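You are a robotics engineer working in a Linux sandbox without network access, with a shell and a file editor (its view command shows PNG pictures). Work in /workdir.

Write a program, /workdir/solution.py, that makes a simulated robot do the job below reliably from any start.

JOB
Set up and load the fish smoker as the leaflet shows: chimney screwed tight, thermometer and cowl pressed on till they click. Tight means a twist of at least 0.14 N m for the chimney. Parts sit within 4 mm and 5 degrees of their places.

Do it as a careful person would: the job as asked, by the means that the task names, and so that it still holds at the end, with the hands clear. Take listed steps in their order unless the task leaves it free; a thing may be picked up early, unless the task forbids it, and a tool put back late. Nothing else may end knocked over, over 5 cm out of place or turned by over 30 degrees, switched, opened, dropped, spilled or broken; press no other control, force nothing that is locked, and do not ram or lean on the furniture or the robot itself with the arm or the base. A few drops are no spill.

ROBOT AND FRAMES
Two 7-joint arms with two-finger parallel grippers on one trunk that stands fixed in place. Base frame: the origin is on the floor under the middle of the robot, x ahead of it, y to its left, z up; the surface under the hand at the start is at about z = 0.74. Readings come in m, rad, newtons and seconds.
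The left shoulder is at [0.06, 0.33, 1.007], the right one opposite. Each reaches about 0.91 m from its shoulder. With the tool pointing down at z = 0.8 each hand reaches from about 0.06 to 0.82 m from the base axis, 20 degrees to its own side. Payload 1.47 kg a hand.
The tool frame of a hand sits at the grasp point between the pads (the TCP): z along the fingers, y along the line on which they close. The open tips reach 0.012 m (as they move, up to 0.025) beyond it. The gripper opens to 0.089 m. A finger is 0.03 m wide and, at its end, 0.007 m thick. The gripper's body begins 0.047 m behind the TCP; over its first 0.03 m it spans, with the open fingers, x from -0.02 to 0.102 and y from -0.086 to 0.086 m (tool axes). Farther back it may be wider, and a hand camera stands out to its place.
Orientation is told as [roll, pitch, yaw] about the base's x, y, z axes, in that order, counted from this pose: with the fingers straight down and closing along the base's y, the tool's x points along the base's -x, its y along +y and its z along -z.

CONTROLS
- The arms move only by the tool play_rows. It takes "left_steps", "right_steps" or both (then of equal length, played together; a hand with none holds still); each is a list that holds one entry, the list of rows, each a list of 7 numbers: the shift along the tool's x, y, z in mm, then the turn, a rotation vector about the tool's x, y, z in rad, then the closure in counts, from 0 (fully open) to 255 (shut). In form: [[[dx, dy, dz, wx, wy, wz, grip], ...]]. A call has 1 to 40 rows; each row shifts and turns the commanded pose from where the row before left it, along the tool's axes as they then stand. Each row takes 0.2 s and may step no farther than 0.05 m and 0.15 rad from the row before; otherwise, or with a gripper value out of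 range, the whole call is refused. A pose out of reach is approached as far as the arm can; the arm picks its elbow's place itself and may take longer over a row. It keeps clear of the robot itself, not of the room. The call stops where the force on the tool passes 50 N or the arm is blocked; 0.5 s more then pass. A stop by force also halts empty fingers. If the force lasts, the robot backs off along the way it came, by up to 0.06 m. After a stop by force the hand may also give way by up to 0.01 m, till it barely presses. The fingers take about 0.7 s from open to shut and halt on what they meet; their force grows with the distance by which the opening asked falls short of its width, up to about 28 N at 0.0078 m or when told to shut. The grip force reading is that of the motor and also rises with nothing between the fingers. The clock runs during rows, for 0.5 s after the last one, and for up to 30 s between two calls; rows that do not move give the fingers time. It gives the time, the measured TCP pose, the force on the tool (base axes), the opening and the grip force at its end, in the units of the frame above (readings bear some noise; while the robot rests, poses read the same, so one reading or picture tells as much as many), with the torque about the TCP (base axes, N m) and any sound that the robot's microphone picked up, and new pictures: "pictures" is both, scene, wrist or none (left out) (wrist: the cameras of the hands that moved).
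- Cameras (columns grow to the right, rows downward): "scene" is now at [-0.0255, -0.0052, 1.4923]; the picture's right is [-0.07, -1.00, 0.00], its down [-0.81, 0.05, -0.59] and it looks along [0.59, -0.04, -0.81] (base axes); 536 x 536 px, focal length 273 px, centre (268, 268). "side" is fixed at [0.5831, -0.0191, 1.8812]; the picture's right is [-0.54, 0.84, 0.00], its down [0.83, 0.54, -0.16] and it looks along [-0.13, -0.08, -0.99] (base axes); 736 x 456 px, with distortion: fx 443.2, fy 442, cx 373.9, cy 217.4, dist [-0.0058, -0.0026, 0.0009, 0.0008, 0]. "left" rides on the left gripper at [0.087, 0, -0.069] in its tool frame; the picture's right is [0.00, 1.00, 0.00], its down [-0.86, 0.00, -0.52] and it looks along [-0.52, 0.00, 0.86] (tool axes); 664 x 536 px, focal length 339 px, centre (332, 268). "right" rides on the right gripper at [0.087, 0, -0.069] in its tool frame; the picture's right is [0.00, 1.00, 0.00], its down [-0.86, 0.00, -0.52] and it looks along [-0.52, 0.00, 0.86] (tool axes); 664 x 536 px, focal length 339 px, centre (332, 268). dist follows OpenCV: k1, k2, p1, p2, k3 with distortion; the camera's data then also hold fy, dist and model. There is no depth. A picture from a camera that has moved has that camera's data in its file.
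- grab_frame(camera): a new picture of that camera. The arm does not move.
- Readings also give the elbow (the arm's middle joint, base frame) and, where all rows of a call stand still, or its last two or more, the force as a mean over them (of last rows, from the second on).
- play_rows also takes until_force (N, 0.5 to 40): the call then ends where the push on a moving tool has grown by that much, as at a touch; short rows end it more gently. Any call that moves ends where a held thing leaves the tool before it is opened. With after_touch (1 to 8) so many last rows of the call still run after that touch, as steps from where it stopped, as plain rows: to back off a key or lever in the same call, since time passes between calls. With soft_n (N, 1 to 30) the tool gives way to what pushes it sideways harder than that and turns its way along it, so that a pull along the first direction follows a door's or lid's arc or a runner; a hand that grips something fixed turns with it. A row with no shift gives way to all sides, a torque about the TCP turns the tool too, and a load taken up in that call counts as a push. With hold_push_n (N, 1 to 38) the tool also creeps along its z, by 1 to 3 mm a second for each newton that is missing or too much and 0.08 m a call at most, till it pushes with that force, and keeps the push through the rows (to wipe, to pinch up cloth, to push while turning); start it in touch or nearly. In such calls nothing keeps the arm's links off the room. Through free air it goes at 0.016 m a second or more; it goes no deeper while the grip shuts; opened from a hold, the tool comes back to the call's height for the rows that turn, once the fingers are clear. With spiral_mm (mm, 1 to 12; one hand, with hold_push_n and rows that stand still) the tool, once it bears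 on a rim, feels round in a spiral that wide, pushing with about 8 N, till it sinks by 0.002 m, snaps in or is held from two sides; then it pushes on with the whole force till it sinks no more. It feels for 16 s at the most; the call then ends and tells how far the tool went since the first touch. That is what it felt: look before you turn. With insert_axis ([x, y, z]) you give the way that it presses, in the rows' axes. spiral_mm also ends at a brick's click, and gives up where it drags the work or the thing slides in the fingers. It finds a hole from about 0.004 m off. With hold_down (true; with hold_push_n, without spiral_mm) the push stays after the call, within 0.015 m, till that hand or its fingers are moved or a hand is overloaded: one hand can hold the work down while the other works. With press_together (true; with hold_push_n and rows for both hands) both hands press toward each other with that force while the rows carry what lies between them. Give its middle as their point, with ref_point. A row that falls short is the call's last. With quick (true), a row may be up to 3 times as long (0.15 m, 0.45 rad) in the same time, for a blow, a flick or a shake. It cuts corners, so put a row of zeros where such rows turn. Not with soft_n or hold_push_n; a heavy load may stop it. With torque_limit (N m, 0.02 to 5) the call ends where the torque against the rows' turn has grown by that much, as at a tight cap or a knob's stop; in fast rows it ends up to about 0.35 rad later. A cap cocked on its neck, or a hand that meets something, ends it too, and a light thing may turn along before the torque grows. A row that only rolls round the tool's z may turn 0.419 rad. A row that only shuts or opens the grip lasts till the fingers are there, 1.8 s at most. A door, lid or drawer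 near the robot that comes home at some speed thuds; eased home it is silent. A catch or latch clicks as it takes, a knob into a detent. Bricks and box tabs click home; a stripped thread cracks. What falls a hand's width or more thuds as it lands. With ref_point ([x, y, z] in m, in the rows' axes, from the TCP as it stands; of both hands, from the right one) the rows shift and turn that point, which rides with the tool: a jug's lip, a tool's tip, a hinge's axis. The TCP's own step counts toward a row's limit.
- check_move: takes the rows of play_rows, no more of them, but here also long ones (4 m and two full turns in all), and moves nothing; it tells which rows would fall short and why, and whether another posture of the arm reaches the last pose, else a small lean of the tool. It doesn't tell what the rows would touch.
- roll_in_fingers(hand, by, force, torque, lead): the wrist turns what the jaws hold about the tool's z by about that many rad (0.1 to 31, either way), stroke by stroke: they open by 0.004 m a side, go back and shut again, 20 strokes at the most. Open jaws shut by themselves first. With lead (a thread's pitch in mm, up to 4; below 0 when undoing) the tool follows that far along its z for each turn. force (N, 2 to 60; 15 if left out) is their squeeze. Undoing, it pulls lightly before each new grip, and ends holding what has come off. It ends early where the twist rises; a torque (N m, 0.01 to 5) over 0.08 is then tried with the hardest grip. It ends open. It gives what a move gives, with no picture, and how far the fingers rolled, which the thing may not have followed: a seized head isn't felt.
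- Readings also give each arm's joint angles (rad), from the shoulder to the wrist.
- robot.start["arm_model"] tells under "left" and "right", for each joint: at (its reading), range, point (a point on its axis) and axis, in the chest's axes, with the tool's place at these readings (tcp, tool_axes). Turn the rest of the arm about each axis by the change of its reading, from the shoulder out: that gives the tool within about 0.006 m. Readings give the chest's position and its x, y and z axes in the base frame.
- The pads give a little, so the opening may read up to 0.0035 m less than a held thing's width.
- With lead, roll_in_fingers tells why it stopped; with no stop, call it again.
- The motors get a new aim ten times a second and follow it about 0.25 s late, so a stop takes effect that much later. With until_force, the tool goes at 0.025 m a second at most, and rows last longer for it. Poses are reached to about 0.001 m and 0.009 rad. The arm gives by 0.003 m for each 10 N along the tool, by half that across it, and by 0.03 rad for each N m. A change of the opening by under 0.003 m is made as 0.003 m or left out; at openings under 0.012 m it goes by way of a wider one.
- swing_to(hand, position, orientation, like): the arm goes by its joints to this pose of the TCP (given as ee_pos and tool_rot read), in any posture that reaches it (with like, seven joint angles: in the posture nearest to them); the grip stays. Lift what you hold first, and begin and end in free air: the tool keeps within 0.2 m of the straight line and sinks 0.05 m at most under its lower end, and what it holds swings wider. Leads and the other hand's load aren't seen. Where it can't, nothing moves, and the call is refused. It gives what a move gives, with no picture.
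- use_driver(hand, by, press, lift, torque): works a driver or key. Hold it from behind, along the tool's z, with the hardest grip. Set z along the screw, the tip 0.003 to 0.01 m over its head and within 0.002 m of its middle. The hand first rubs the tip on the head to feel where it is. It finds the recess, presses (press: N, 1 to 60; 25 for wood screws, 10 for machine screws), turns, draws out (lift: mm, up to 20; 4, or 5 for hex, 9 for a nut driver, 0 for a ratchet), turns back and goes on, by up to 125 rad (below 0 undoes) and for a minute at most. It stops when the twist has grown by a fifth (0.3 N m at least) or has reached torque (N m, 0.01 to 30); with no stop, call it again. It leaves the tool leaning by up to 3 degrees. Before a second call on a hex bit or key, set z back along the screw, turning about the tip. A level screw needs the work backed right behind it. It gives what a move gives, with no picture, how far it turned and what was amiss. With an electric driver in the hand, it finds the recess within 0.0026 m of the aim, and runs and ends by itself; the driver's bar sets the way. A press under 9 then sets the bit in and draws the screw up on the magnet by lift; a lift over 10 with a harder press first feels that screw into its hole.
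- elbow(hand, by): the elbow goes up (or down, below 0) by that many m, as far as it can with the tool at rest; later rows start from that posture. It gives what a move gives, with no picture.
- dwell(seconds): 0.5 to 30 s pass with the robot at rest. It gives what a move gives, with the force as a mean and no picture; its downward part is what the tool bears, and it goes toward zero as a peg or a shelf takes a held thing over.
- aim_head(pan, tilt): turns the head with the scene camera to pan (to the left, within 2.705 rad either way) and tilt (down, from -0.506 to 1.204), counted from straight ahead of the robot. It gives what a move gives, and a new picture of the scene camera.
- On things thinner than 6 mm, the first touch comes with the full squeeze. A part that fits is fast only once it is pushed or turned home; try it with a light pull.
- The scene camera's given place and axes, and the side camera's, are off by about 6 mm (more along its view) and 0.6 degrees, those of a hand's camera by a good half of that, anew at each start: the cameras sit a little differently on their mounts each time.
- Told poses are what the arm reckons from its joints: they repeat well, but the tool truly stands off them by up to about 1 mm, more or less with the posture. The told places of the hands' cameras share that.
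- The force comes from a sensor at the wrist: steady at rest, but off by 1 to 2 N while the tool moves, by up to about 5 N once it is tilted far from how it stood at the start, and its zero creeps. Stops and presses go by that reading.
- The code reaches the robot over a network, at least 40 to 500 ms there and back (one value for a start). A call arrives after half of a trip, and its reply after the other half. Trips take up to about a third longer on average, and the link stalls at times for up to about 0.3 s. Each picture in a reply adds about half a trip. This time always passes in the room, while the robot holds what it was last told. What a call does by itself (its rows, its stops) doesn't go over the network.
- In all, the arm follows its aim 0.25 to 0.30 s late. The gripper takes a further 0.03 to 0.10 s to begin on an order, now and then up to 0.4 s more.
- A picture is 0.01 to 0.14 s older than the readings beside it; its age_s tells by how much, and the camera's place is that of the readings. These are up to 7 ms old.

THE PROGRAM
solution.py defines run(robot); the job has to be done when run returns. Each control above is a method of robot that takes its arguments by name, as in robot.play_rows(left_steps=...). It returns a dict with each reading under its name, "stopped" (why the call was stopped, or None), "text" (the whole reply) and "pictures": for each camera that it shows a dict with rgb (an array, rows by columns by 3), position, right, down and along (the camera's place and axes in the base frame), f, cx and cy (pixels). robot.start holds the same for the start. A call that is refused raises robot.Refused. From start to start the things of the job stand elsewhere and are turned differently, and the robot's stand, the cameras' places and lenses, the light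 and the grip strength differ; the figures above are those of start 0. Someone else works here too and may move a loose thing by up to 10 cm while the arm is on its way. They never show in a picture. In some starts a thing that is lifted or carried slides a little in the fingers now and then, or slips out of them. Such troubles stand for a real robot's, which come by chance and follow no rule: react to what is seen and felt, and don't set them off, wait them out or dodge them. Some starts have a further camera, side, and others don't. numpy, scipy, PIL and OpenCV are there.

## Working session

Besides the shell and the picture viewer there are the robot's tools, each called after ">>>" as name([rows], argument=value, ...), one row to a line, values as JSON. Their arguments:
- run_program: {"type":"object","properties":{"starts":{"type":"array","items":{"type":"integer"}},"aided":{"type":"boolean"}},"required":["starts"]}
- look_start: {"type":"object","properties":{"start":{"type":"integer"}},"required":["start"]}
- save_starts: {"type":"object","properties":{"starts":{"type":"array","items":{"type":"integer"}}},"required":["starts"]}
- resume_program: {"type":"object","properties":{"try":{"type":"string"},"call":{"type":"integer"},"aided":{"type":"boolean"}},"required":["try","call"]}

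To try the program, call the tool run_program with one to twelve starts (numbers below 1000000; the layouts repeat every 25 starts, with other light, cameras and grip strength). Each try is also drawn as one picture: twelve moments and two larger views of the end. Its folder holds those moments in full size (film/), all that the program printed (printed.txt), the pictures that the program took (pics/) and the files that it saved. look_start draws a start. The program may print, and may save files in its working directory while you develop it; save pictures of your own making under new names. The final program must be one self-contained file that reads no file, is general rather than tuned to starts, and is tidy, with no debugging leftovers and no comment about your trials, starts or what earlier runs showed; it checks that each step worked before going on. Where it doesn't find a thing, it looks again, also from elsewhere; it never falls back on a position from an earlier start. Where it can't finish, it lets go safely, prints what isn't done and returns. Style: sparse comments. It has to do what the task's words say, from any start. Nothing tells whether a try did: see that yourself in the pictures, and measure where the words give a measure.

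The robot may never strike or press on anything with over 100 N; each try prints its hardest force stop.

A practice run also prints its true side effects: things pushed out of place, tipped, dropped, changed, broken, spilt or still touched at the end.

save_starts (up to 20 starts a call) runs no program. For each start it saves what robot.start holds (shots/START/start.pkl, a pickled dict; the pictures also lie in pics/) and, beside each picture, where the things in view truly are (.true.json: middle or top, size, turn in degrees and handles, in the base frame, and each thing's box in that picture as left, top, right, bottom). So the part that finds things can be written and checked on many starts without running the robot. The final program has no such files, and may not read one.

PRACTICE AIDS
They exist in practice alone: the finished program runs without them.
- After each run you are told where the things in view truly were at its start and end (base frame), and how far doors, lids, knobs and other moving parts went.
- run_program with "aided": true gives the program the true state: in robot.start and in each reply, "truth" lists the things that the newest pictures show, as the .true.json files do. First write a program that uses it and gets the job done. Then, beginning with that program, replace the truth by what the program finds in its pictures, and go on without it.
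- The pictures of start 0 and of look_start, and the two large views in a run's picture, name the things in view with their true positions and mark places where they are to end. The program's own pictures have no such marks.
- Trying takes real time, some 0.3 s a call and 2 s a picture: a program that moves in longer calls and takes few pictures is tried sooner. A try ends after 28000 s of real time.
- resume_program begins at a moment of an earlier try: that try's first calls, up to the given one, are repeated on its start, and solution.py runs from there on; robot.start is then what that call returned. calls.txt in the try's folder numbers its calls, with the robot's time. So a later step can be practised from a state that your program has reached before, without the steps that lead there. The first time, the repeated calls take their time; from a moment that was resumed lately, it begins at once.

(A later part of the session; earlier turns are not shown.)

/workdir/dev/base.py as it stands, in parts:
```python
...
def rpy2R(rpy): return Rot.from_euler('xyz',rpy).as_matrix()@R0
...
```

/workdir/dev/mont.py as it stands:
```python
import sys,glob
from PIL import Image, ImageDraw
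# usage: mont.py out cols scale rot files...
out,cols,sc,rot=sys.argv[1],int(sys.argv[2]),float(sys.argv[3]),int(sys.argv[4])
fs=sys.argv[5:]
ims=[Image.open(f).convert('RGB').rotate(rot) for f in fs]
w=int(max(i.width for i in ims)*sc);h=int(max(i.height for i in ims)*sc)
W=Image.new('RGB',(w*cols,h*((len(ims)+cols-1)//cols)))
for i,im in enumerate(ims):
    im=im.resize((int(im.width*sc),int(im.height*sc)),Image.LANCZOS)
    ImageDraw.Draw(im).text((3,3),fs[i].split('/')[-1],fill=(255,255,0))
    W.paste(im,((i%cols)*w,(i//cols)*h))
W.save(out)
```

View /workdir/pics/a.png

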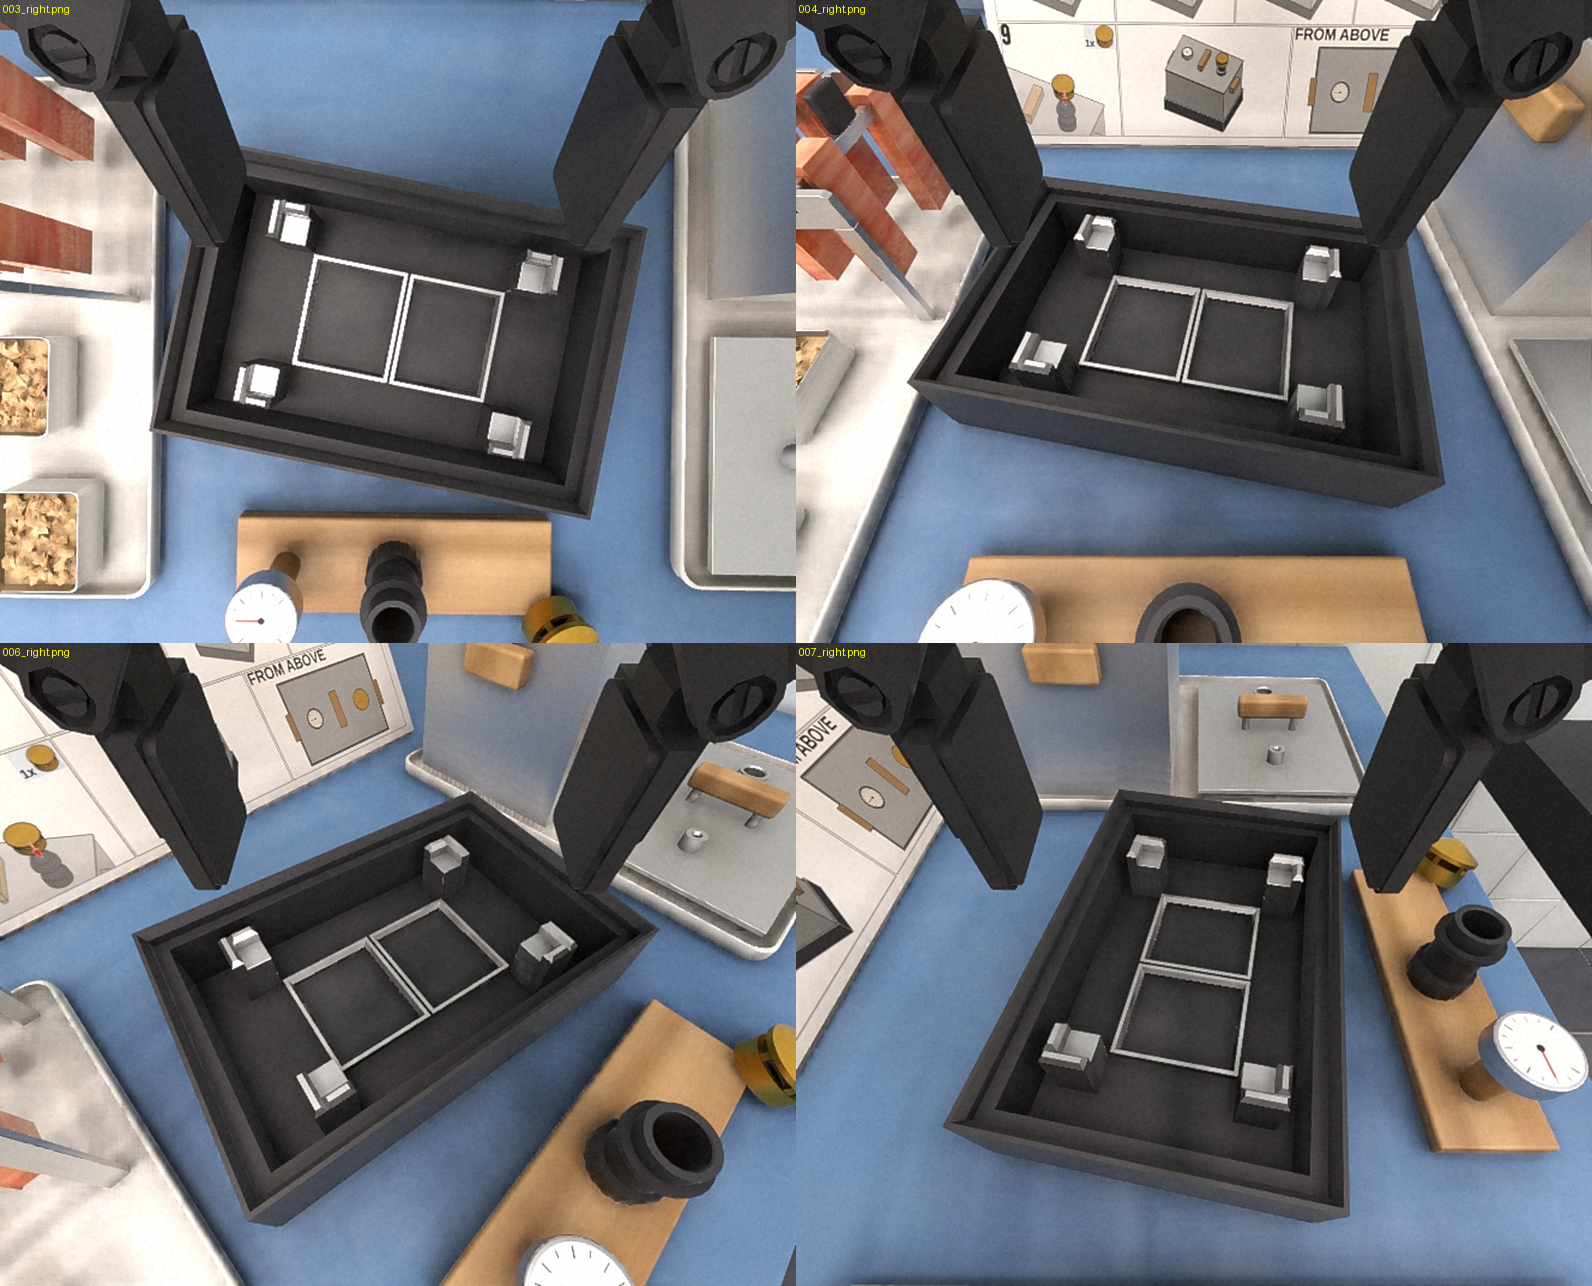

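View /workdir/pics/b.png

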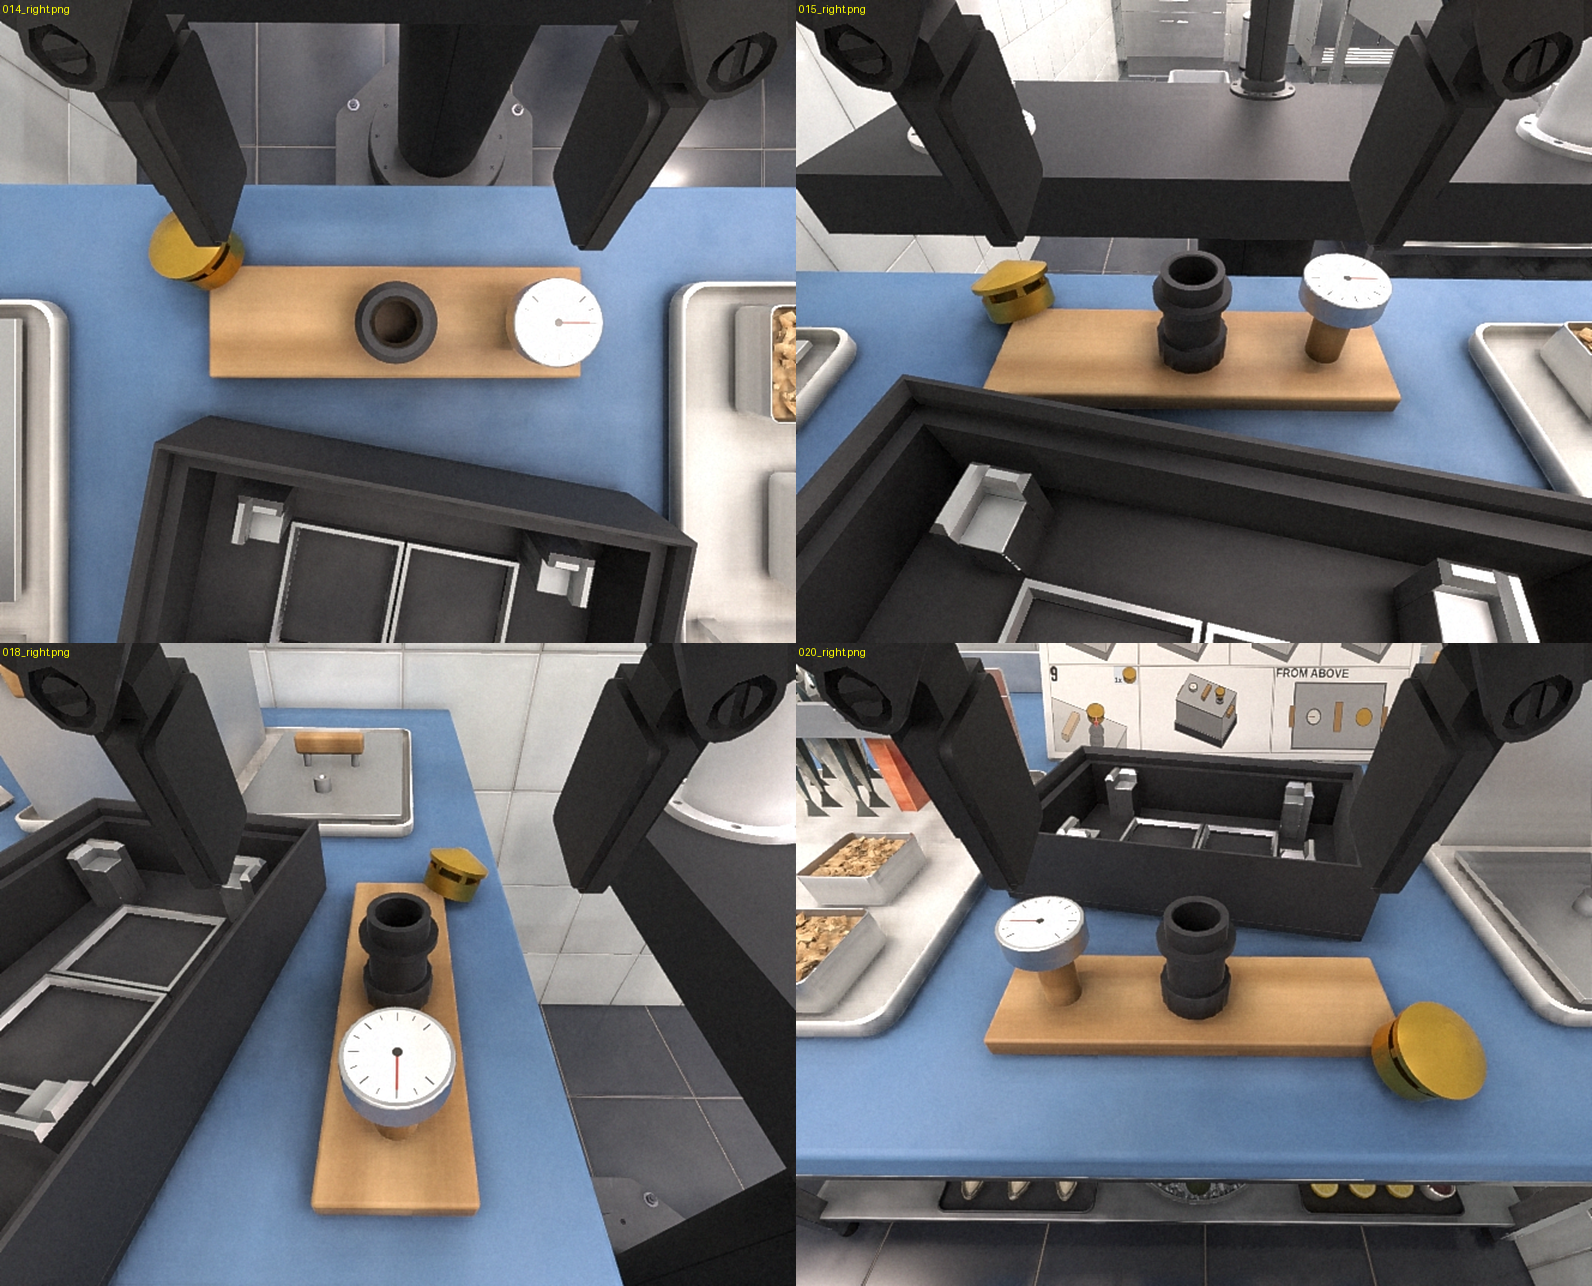

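View /workdir/pics/c.png

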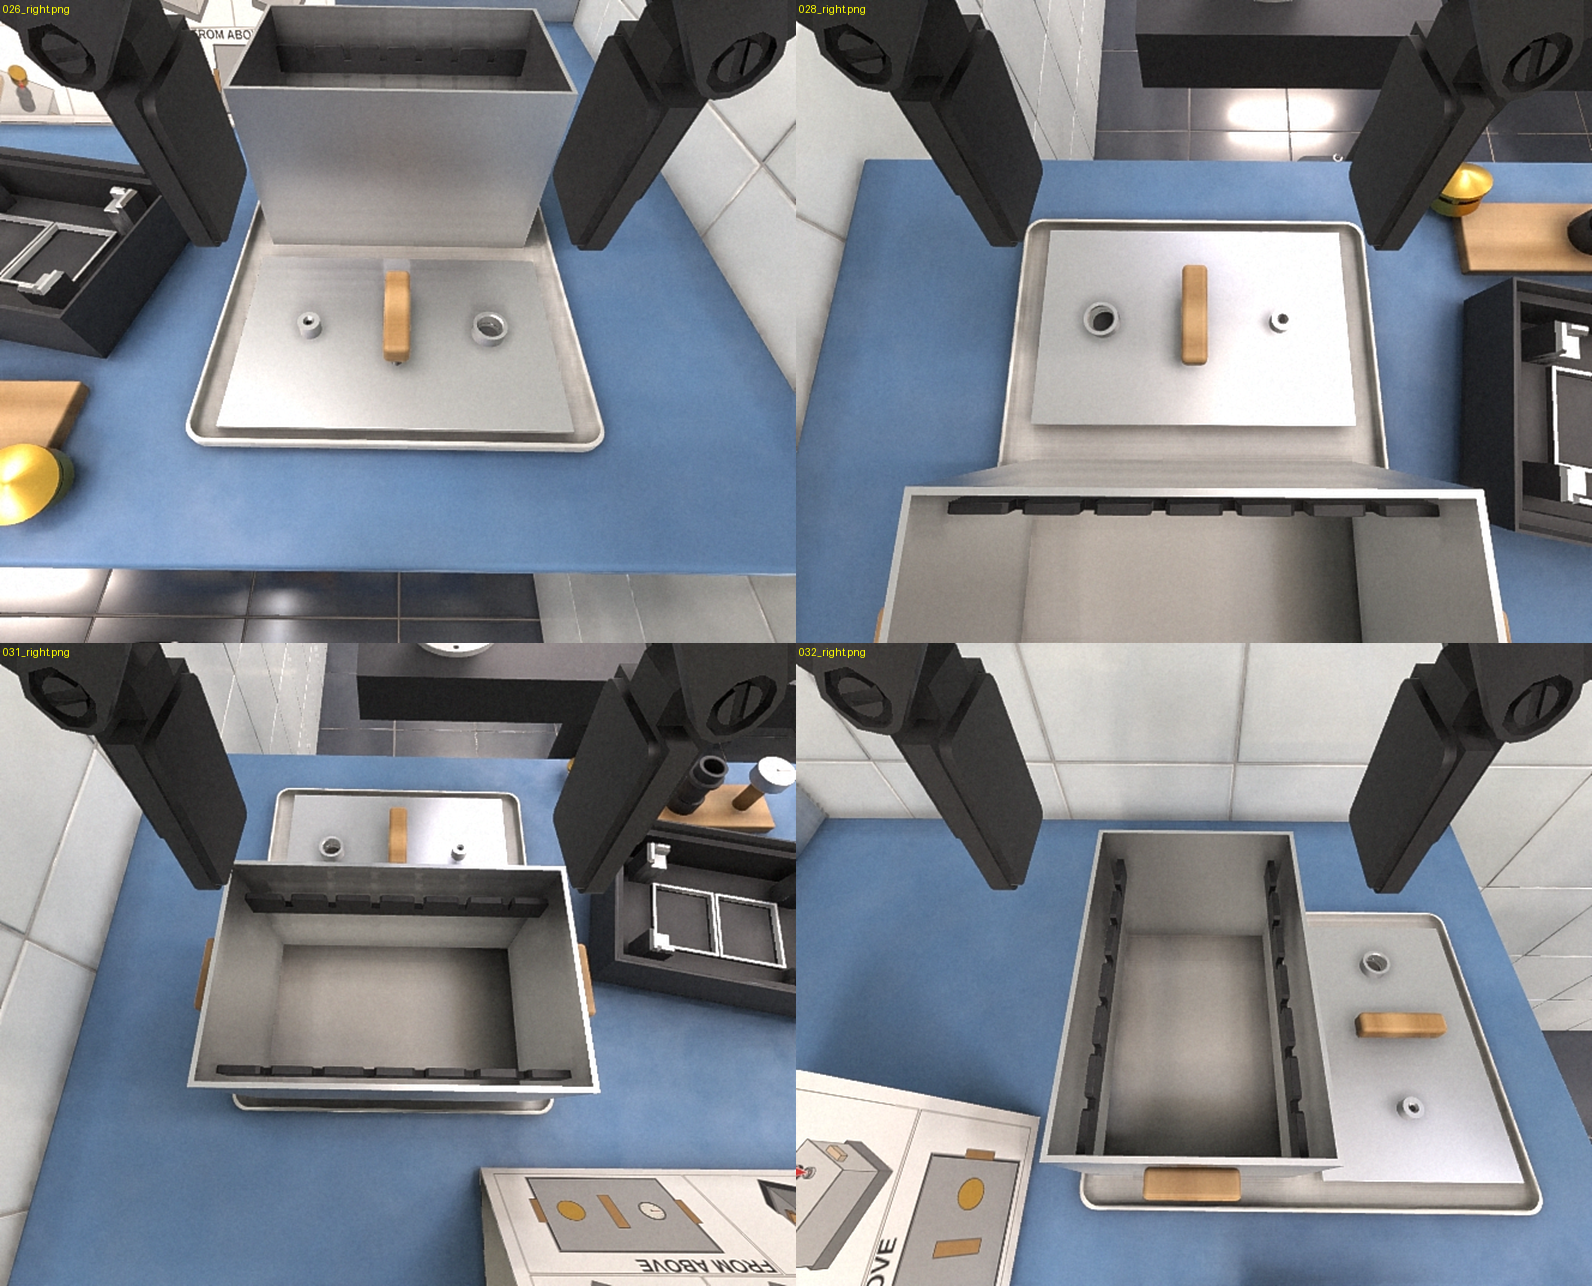

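View /workdir/pics/d.png

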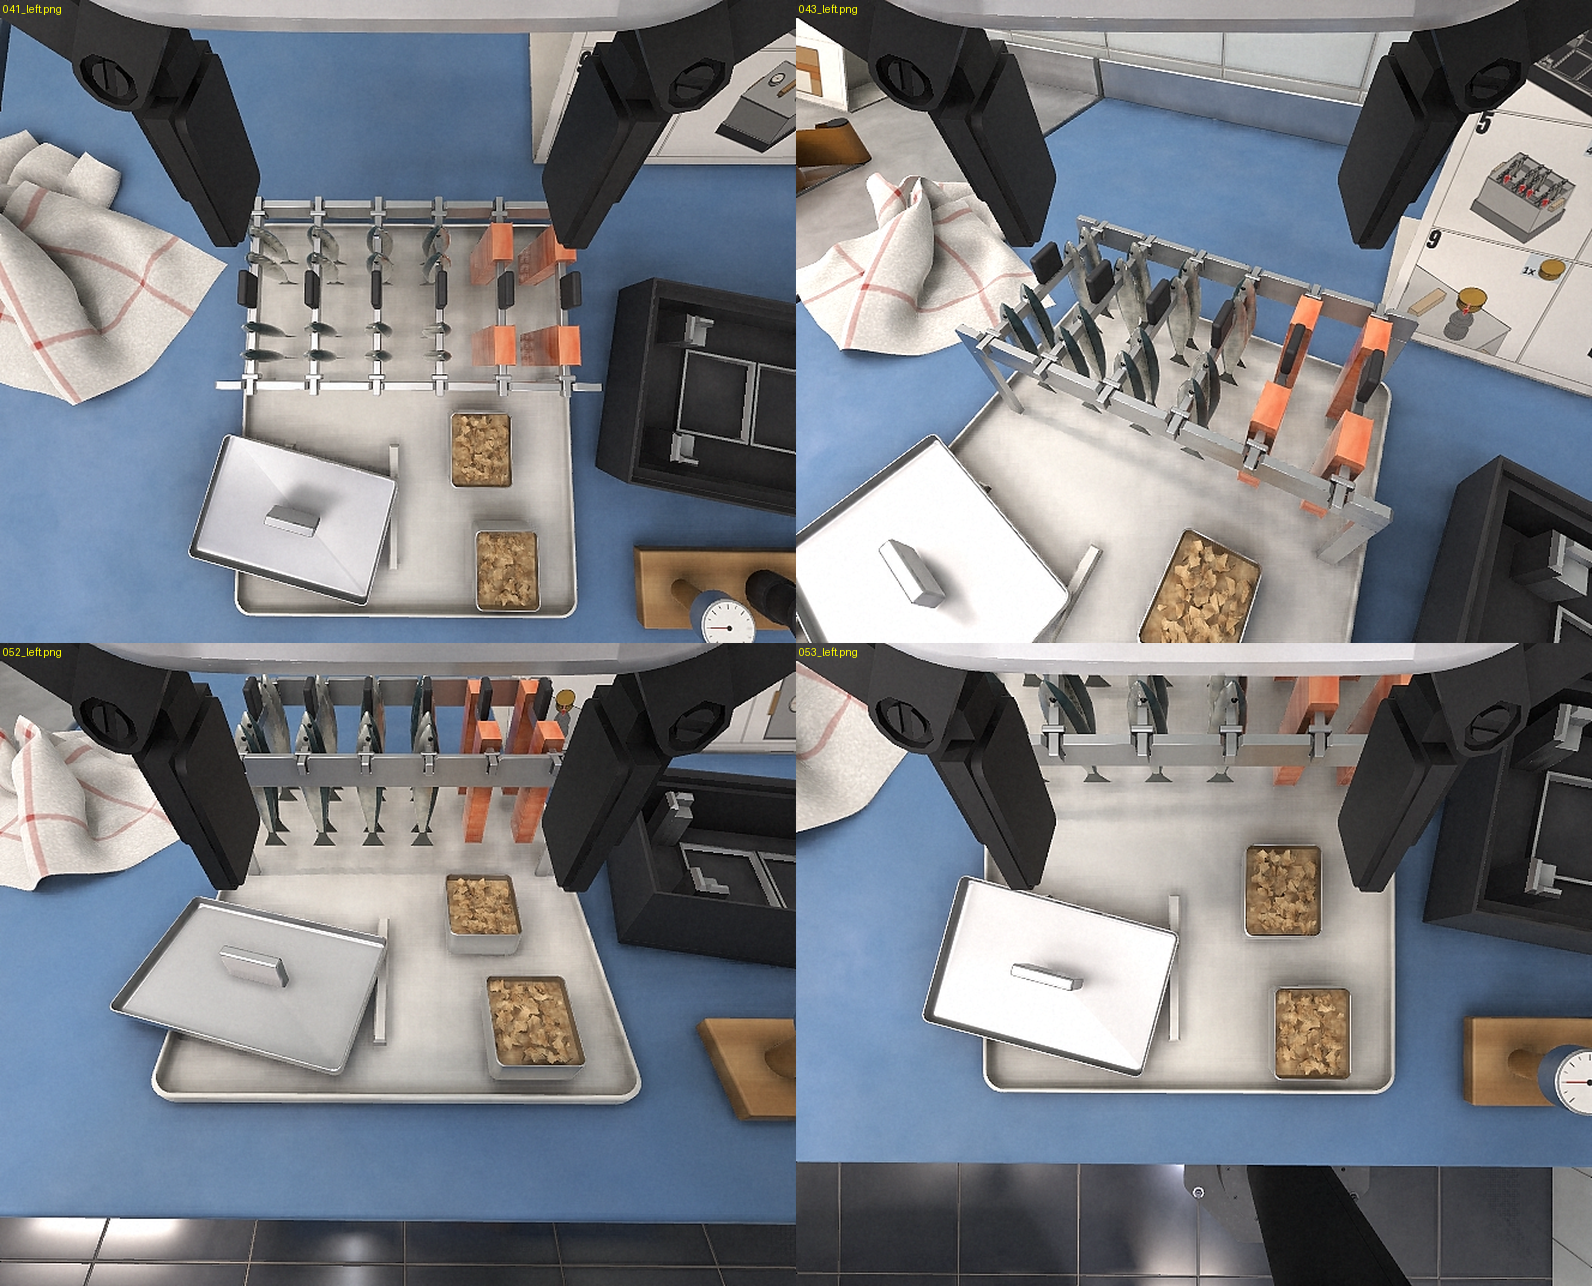

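```bash
cd /workdir
python3 - <<'E'
import json,glob,re,sys,numpy as np,pickle
sys.path.insert(0,'dev')
from base import *
np.set_printoptions(precision=4,suppress=True,linewidth=200)
L=[l for l in open('runs/007_start10/printed.txt') if ' go ' in l]
ps=[]
for l in L:
    m=re.search(r'-> (\[.*?\]) (\[.*?\]) None (\[.*?\])',l); ps.append((l.split()[0],np.array(eval(m[1])),eval(m[2]),eval(m[3])))
am=pickle.load(open('shots/10/start.pkl','rb'))['arm_model']
def fk(h,q):
    m=am[h];R=np.eye(3);t=np.zeros(3)
    for a,p,d in zip(m['axis'],m['point'],np.array(q)-m['at']):
        a=np.array(a);a/=np.linalg.norm(a);r=Rot.from_rotvec(a*d).as_matrix()
        t=t+R@(np.array(p)-r@p);R=R@r
    return R@m['tcp']+t+[0,0,1.007],R@np.array(m['tool_axes']).T
for f in sorted(glob.glob('runs/007_start10/pics/0*_*t.json'))[2:]:
    c=json.load(open(f));h=f.split('_')[-1][:-5]
    best=min([p for p in ps if p[0]==h],key=lambda p:np.linalg.norm(p[1]+rpy2R(p[2])@[0.087,0,-0.069]-c['position'])+np.linalg.norm(rpy2R(p[2])[:,1]-c['right']))
    R=rpy2R(best[2]);p2,R2=fk(h,best[3])
    print(f[-14:],R.T@(c['position']-best[1]),R.T@c['along'],R.T@c['right'],'| fk',(p2-best[1])*1000,R2.T@(c['position']-p2))
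E
```

```text
003_right.json [ 0.0869 -0.0002 -0.0693] [-0.5154  0.0005  0.8569] [ 0.0007  1.     -0.0002] | fk [-0.4007  0.9136  0.0772] [ 0.0866 -0.001  -0.0694]
004_right.json [ 0.087  -0.0002 -0.0698] [-0.5154  0.0003  0.857 ] [-0.0003  1.     -0.0005] | fk [-0.167   0.6688  0.0181] [ 0.087  -0.0009 -0.0696]
006_right.json [ 0.0866 -0.0003 -0.0693] [-0.5166 -0.0007  0.8562] [-0.      1.      0.0007] | fk [-0.0035  0.3835  0.2246] [ 0.0863 -0.0006 -0.0691]
007_right.json [ 0.0863 -0.0004 -0.0693] [-0.5173 -0.0003  0.8558] [0.0008 1.     0.0008] | fk [-0.3176  0.0338 -0.4967] [ 0.0862 -0.     -0.0699]
008_right.json [ 0.0862  0.     -0.0691] [-0.517  -0.001   0.8561] [0.0004 1.     0.0013] | fk [-0.4728  0.1564 -0.4636] [ 0.0863  0.0006 -0.0697]
010_right.json [ 0.0865  0.0004 -0.0695] [-0.5181 -0.0018  0.8554] [0.0005 1.     0.0024] | fk [ 0.2218 -0.0322  0.0636] [ 0.0863  0.0003 -0.0694]
011_right.json [ 0.0865  0.0004 -0.0697] [-0.5173 -0.0014  0.8559] [-0.0009  1.      0.0011] | fk [ 0.5444 -0.6826 -0.0888] [ 0.0862 -0.0003 -0.0699]
014_right.json [ 0.0868  0.0003 -0.0697] [-0.5178 -0.0015  0.8555] [-0.0013  1.      0.001 ] | fk [0.2608 0.4118 0.5377] [ 0.0863  0.0006 -0.0693]
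015_right.json [ 0.0866  0.0002 -0.0692] [-0.5187  0.      0.8549] [0.0013 1.     0.0007] | fk [-0.1436  0.1793  0.0588] [ 0.0866  0.0004 -0.0692]
016_right.json [ 0.0861  0.0003 -0.0693] [-0.5163 -0.0013  0.8563] [-0.      1.      0.0016] | fk [0.2931 0.0265 0.2995] [ 0.0861 -0.0001 -0.0688]
018_right.json [ 0.0862 -0.0005 -0.0694] [-0.5155  0.001   0.8569] [ 0.0018  1.     -0.0001] | fk [ 0.3191  0.1037 -0.0486] [ 0.0861 -0.0006 -0.0694]
019_right.json [ 0.0868 -0.0005 -0.0695] [-0.5158  0.0007  0.8567] [ 0.0007  1.     -0.0005] | fk [0.0803 0.4458 0.287 ] [ 0.0867 -0.001  -0.0691]
020_right.json [ 0.0869 -0.0002 -0.0697] [-0.5163 -0.0001  0.8564] [-0.0002  1.      0.    ] | fk [-0.0167  0.0401  0.1425] [ 0.0869 -0.0005 -0.0695]
022_right.json [ 0.087  -0.0007 -0.0691] [-0.5165  0.0005  0.8563] [0.0016 1.     0.0004] | fk [-0.4086 -0.3296 -0.0558] [ 0.0868 -0.0004 -0.0693]
024_right.json [ 0.0868 -0.0005 -0.0694] [-0.5152  0.0011  0.8571] [ 0.0008  1.     -0.0008] | fk [-0.0538 -0.4737 -0.0389] [ 0.0869 -0.0002 -0.0694]
026_right.json [ 0.0869 -0.0007 -0.0695] [-0.5163  0.0009  0.8564] [ 0.0015  1.     -0.0001] | fk [-0.2434 -0.1816 -0.3837] [ 0.0867 -0.0005 -0.0698]
027_right.json [ 0.0863 -0.0003 -0.0694] [-0.5166  0.0002  0.8562] [0.0016 1.0001 0.0008] | fk [-0.0611  0.0738 -0.1968] [ 0.0862 -0.0001 -0.0696]
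028_right.json [ 0.0864  0.0006 -0.0695] [-0.5185 -0.0014  0.855 ] [-0.0002  1.      0.0015] | fk [-0.2669 -0.0146 -0.2743] [ 0.0866  0.0007 -0.0698]
031_right.json [ 0.0863  0.0006 -0.0695] [-0.5186 -0.001   0.8551] [0.0001 1.     0.0013] | fk [ 0.0401  0.4631 -0.3184] [ 0.0863  0.0011 -0.0699]
032_right.json [ 0.0863 -0.0002 -0.0696] [-0.5156 -0.0008  0.8568] [-0.     1.     0.001] | fk [ 0.1564  0.8456 -0.1312] [ 0.0855 -0.0002 -0.0697]
034_right.json [ 0.0867  0.0001 -0.0694] [-0.5154  0.0003  0.8569] [-0.0001  1.     -0.0005] | fk [ 0.3372  0.4696 -0.1326] [ 0.0866 -0.0005 -0.0694]
035_right.json [ 0.0868 -0.0005 -0.0696] [-0.5156  0.0016  0.8568] [ 0.0013  1.     -0.0011] | fk [ 0.0862  0.1727 -0.4926] [ 0.0869 -0.0005 -0.07  ]
037_right.json [ 0.0868 -0.0004 -0.0695] [-0.516   0.0013  0.8566] [-0.0003  1.     -0.0018] | fk [0.0278 0.2552 0.2948] [ 0.0867 -0.0006 -0.0693]
/041_left.json [ 0.0851  0.0012 -0.066 ] [-0.5153  0.0019  0.8569] [ 0.0004  1.     -0.002 ] | fk [-0.0221 -0.041   0.3507] [ 0.085   0.0012 -0.0657]
/042_left.json [ 0.0842  0.0009 -0.0664] [-0.5166  0.0011  0.8562] [-0.0002  1.     -0.0014] | fk [-0.1112 -0.0658  0.4103] [ 0.0842  0.0008 -0.066 ]
/043_left.json [ 0.0835  0.0011 -0.0663] [-0.516   0.0008  0.8566] [ 0.0001  1.     -0.0007] | fk [0.0057 0.1307 0.1758] [ 0.0836  0.001  -0.0661]
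/045_left.json [ 0.0837  0.0017 -0.0664] [-0.5146 -0.0012  0.8574] [-0.0007  1.      0.0009] | fk [0.0057 0.1307 0.1758] [ 0.0838  0.0017 -0.0662]
/046_left.json [ 0.0837  0.0017 -0.0664] [-0.5147 -0.0011  0.8574] [-0.0009  1.      0.0007] | fk [0.0057 0.1307 0.1758] [ 0.0838  0.0017 -0.0662]
/047_left.json [ 0.0837  0.0017 -0.0664] [-0.5147 -0.0011  0.8574] [-0.0008  0.9999  0.0007] | fk [0.0057 0.1307 0.1758] [ 0.0838  0.0017 -0.0662]
/048_left.json [ 0.0837  0.0017 -0.0664] [-0.5147 -0.0011  0.8574] [-0.0009  1.      0.0007] | fk [0.0057 0.1307 0.1758] [ 0.0838  0.0017 -0.0662]
/049_left.json [ 0.0837  0.0017 -0.0664] [-0.5147 -0.0011  0.8574] [-0.0008  1.      0.0008] | fk [0.0057 0.1307 0.1758] [ 0.0838  0.0017 -0.0662]
/050_left.json [ 0.0837  0.0017 -0.0664] [-0.5147 -0.0011  0.8574] [-0.0008  0.9999  0.0008] | fk [0.0057 0.1307 0.1758] [ 0.0838  0.0017 -0.0662]
/052_left.json [ 0.0844  0.001  -0.066 ] [-0.5159  0.0017  0.8566] [ 0.0005  1.     -0.0017] | fk [ 0.0333 -0.0418 -0.4676] [ 0.0844  0.0011 -0.0664]
/053_left.json [ 0.085   0.0011 -0.0661] [-0.5158  0.0014  0.8567] [ 0.0018  1.     -0.0005] | fk [-0.3115 -0.0511 -0.3337] [ 0.085   0.0015 -0.0663]
```

```bash
cd /workdir; cat > dev/ba.py <<'E'
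import json,glob,re,sys,numpy as np,pickle,cv2
from scipy.optimize import least_squares
from scipy.spatial.transform import Rotation as Rot
def load(f):
    c=json.load(open(f[:-4]+'.json'))
    R=np.array([c['right'],c['down'],c['along']]).T
    u,_,vt=np.linalg.svd(R)
    return dict(img=cv2.imread(f),R=u@vt,p=np.array(c['position']),f=c['f'],c=np.array([c['cx'],c['cy']]),name=f)
def matches(V,maxd=0.5):
    s=cv2.SIFT_create(contrastThreshold=0.015,enable_precise_upscale=True)
    for v in V:
        g=cv2.cvtColor(v['img'],cv2.COLOR_BGR2GRAY)
        m=np.full(g.shape,255,np.uint8); m[320:,:215]=0; m[320:,455:]=0; m[500:]=0
        k,d=s.detectAndCompute(g,m); v['k']=np.array([x.pt for x in k]); v['d']=d
    M=[]
    bf=cv2.BFMatcher()
    for i in range(len(V)):
        for j in range(i):
            a,b=V[i],V[j]
            if np.linalg.norm(a['p']-b['p'])>maxd or np.linalg.norm(a['p']-b['p'])<0.02: continue
            mm=[m for m,n in bf.knnMatch(a['d'],b['d'],k=2) if m.distance<0.75*n.distance]
            if len(mm)<8: continue
            ua=a['k'][[m.queryIdx for m in mm]];ub=b['k'][[m.trainIdx for m in mm]]
            e=epi(a['R'],a['p'],b['R'],b['p'],ua,ub,a['f'],a['c'])
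            ok=np.abs(e)<12
            if ok.sum()>=8: M.append((i,j,ua[ok],ub[ok]))
    return M
def epi(Ra,pa,Rb,pb,ua,ub,f,c):
    da=np.c_[(ua-c)/f,np.ones(len(ua))]@Ra.T; db=np.c_[(ub-c)/f,np.ones(len(ub))]@Rb.T
    t=pb-pa; la=np.cross(db,t)@Ra; lb=np.cross(t,da)@Rb
    return f*np.sum(np.cross(t,da)*db,1)/np.sqrt(la[:,0]**2+la[:,1]**2+lb[:,0]**2+lb[:,1]**2)
def solve(V,M,free=False,intr=True):
    def poses(x):
        dR=Rot.from_rotvec(x[3:6]).as_matrix();P=[]
        for i,v in enumerate(V):
            R=v['R']@dR;p=v['p']+v['R']@x[:3]
            if free: e=x[9+6*i:15+6*i];R=Rot.from_rotvec(e[3:]).as_matrix()@R;p=p+e[:3]
            P.append((R,p))
        return P
    def res(x):
        P=poses(x);f=V[0]['f']+x[6]*1000;c=V[0]['c']+x[7:9]*1000
        r=[epi(*P[i],*P[j],ua,ub,f,c) for i,j,ua,ub in M]
        r.append(x[6:9]*(1 if intr else 1e5))
        if free: r.append(x[9:]*np.tile([400,400,400,200,200,200],len(V)))
        return np.concatenate(r)
    x=np.zeros(9+(6*len(V) if free else 0))
    for sc in (3,1,0.4):
        x=least_squares(res,x,loss='cauchy',f_scale=sc,x_scale=1e-3,max_nfev=25).x
    r=res(x);print('t',np.round(x[:3]*1000,2),'r',np.round(np.degrees(x[3:6]),3),'intr',np.round(x[6:9]*1000,2),'med',np.median(np.abs(r)),len(r))
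    return x,poses(x)
E
python3 - <<'E'
import sys; sys.path.insert(0,'dev')
from ba import *
from base import rpy2R
np.set_printoptions(precision=2,suppress=True,linewidth=200)
V=[load(f) for f in sorted(glob.glob('runs/007_start10/pics/*right.png'))[1:]]
M=matches(V);print(len(M),sum(len(m[2]) for m in M))
x,P=solve(V,M)
x,P=solve(V,M,free=True)
print(x[9:].reshape(-1,6)*1000)
pickle.dump([(v['name'],R,p) for v,(R,p) in zip(V,P)],open('dev/cal10r.pkl','wb'))
L=[l for l in open('runs/007_start10/printed.txt') if ' go ' in l]
ps=[]
for l in L:
    m=re.search(r'-> (\[.*?\]) (\[.*?\]) None (\[.*?\])',l); ps.append((l.split()[0],np.array(eval(m[1])),eval(m[2]),eval(m[3])))
Rc=np.array([[0,1,0],[-0.8562,0,-0.5166],[-0.5166,0,0.8562]]).T
for v in V:
    best=min([p for p in ps if p[0]=='right'],key=lambda p:np.linalg.norm(p[1]+rpy2R(p[2])@[0.087,0,-0.069]-v['p'])+np.linalg.norm(rpy2R(p[2])[:,1]-v['R'][:,0]))
    R=rpy2R(best[2]);v['R']=R@Rc;v['p']=best[1]+R@[0.0866,0,-0.0694]
print('ee based')
x,P=solve(V,M)
x,P=solve(V,M,free=True)
print(x[9:].reshape(-1,6)*1000)
E
```

```text
78 1283
t [0.7  0.79 2.03] r [ 0.59 -0.3  -0.43] intr [-0.11 -0.48 -4.  ] med 1.3535562839393727 1286
t [-0.11 -2.59 14.61] r [ 0.41 -0.19 -0.73] intr [-0.97 -0.71 -3.19] med 0.6747760530176972 1424
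[[ -0.11   1.21   0.72  -0.58 -17.48   3.6 ]
 [  0.38   0.25  -0.44  -0.27   0.17  -2.37]
 [ -0.54  -0.46  -0.13  -0.64   0.08  -2.14]
 [  0.19   0.12   0.43   0.26   0.38   2.  ]
 [  0.15   0.56  -0.91  -4.13   0.78  -0.62]
 [ -1.84  -2.49  -1.02   4.28  -2.84   0.2 ]
 [ -3.76  -0.51  -1.37   0.52   0.6    0.1 ]
 [  0.14   0.36   0.89 -11.64  -0.31   0.53]
 [  6.03   0.86   0.39 -11.16   1.97   3.47]
 [  6.15  -0.45   1.07   1.65  -0.31  -1.82]
 [  3.23   2.04   0.65   0.47  -0.16  -0.46]
 [  1.08   0.5   -0.24   1.89  -0.16   1.3 ]
 [ -0.08  -0.9    0.09  -0.     0.02   1.31]
 [  8.09  -0.34  -1.31   0.29   0.42   0.02]
 [ -1.8    0.65   2.16  -6.13 -24.14  -0.09]
 [ -0.77  -2.64  -2.38   9.71  -0.43   0.75]
 [ -0.14  -0.16  -0.33  -4.58  -2.06  -0.18]
 [  1.28  -1.46   3.27  -0.17  -3.52   1.25]
 [ -4.53   0.41  -1.57  -0.07   2.55  -0.1 ]
 [ -0.37  -3.1   -0.14   0.53  -0.54  -0.38]
 [ -1.22  -2.25   0.41  -0.92  -3.11  -1.01]
 [  0.32   0.14   4.02  -2.69   8.54  -6.91]
 [  0.89   0.07  -0.12   1.69   1.49  -0.25]]
ee based
t [0.79 0.61 2.78] r [ 0.46 -0.31 -0.38] intr [-1.11 -0.41 -3.47] med 1.3810569790840268 1286
t [ 0.22 -2.38 14.69] r [ 0.34 -0.24 -0.52] intr [-1.44 -0.73 -2.99] med 0.6904135454548213 1424
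[[ -0.09   1.6    1.17  -0.43 -17.84   6.32]
 [  0.58   0.22   0.07  -0.13   0.87  -2.3 ]
 [  0.04  -0.29  -0.11  -0.61   0.25  -2.34]
 [  0.44   0.2    0.69   0.87  -0.23   3.67]
 [  0.88   0.3   -0.59  -0.53   0.34  -0.63]
 [ -0.44  -1.85  -0.38   3.36  -2.92  -0.45]
 [ -2.68   0.01  -1.09   0.06   0.43   0.72]
 [  6.23   2.85   6.16 -12.85  28.31 -12.18]
 [  7.23   0.77   0.31  -5.14   3.84   1.98]
 [  7.14  -0.35   1.24   6.25  -0.29  -3.62]
 [  5.08   2.8    0.36  -1.32   0.65   2.5 ]
 [ -2.17  -2.2   -4.68  29.72 -29.83   0.8 ]
 [  0.02  -0.35   0.11   0.26  -0.2    0.71]
 [  8.44  -0.16  -1.42   0.54   0.53   0.56]
 [ -1.14   1.07   2.49  -5.22 -23.13  -0.01]
 [ -1.4   -1.77  -2.85   7.49  -0.47   0.68]
 [  0.69  -0.3   -0.5   -3.09  -1.45  -1.15]
 [  1.46  -0.76   3.66   0.54  -2.65   1.45]
 [ -5.92   0.67  -1.41   0.19   0.98   0.51]
 [ -0.89  -3.13  -0.19   1.38  -0.49  -0.19]
 [ -1.11  -1.85   0.24  -0.78  -2.63  -1.41]
 [ -0.09   0.31   3.93  -3.68   7.59  -4.94]
 [  0.47   0.2   -0.01   2.4    1.65  -0.68]]
```

```bash
cd /workdir; cat > dev/vis.py <<'E'
import json,glob,sys,pickle,numpy as np,cv2
from scipy.spatial.transform import Rotation as Rot
from scipy.optimize import least_squares
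np.set_printoptions(precision=3,suppress=True,linewidth=200)
def pose(p=(0,0,0),rv=(0,0,0)):
    T=np.eye(4);T[:3,:3]=Rot.from_rotvec(rv).as_matrix();T[:3,3]=p;return T
def ap(T,X): return X@T[:3,:3].T+T[:3,3]
inv=np.linalg.inv
class V:
    def __init__(s,f,corr=np.eye(4)):
        c=json.load(open(f[:-4]+'.json'));s.name=f
        R=np.array([c['right'],c['down'],c['along']]).T
        u,_,vt=np.linalg.svd(R);s.T0=np.eye(4);s.T0[:3,:3]=u@vt;s.T0[:3,3]=c['position'];s.T=s.T0@corr
        s.rgb=cv2.imread(f)[:,:,::-1].copy();s.f=c['f'];s.c=np.array([c['cx'],c['cy']])-0.5
        s.img=cv2.GaussianBlur(s.rgb.astype(np.float32),(0,0),0.7)
    def proj(s,X,T=None):
        Y=ap(inv(s.T if T is None else T),X);return Y[...,:2]/Y[...,2:]*s.f+s.c
    def plane(s,O,ex,ey,res=0.00025,gamma=1,grid=10,axes=(0,1)):
        a=np.arange(ex[0],ex[1],res);b=np.arange(ey[1],ey[0],-res)
        A,B=np.meshgrid(a,b);X=np.zeros(A.shape+(3,));X[...,axes[0]]=A;X[...,axes[1]]=B
        uv=s.proj(ap(O,X)).astype(np.float32)
        im=cv2.remap(s.rgb,uv[...,0],uv[...,1],cv2.INTER_CUBIC)
        im=(255*(im/255.)**gamma).astype(np.uint8)
        if grid:
            o=im.copy()
            for g in range(int(np.ceil(ex[0]*1000/grid))*grid,int(ex[1]*1000)+1,grid):
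                x=int(round((g/1000-ex[0])/res));cv2.line(o,(x,0),(x,o.shape[0]),(0,255,0),1);cv2.putText(im,str(g),(x+1,10),0,0.33,(255,0,0));cv2.putText(o,str(g),(x+1,10),0,0.33,(255,0,0))
            for g in range(int(np.ceil(ey[0]*1000/grid))*grid,int(ey[1]*1000)+1,grid):
                y=int(round((ey[1]-g/1000)/res));cv2.line(o,(0,y),(o.shape[1],y),(0,255,0),1);cv2.putText(im,str(g),(1,y-1),0,0.33,(255,0,0));cv2.putText(o,str(g),(1,y-1),0,0.33,(255,0,0))
            im=cv2.addWeighted(im,0.75,o,0.25,0)
        return im
def save(f,ims,cols=2):
    h=max(i.shape[0] for i in ims);w=max(i.shape[1] for i in ims)
    W=np.zeros((h*((len(ims)+cols-1)//cols),w*cols,3),np.uint8)
    for k,i in enumerate(ims): W[k//cols*h:k//cols*h+i.shape[0],k%cols*w:k%cols*w+i.shape[1]]=i
    cv2.imwrite(f,W[:,:,::-1])
E
python3 - <<'E'
import sys; sys.path.insert(0,'dev')
from vis import *
P='runs/007_start10/pics/'
v=V(P+'003_right.png');w=V(P+'011_right.png')
ims=[]
for z in (0.795,0.748):
  for u in (v,w):
    O=pose([0.527,-0.091,z],[0,0,np.radians(-101)])
    ims.append(u.plane(O,(-0.13,0.13),(-0.09,0.09),res=0.00033,gamma=0.6))
save('pics/a.png',ims)
E
```

```text
(no output)
```

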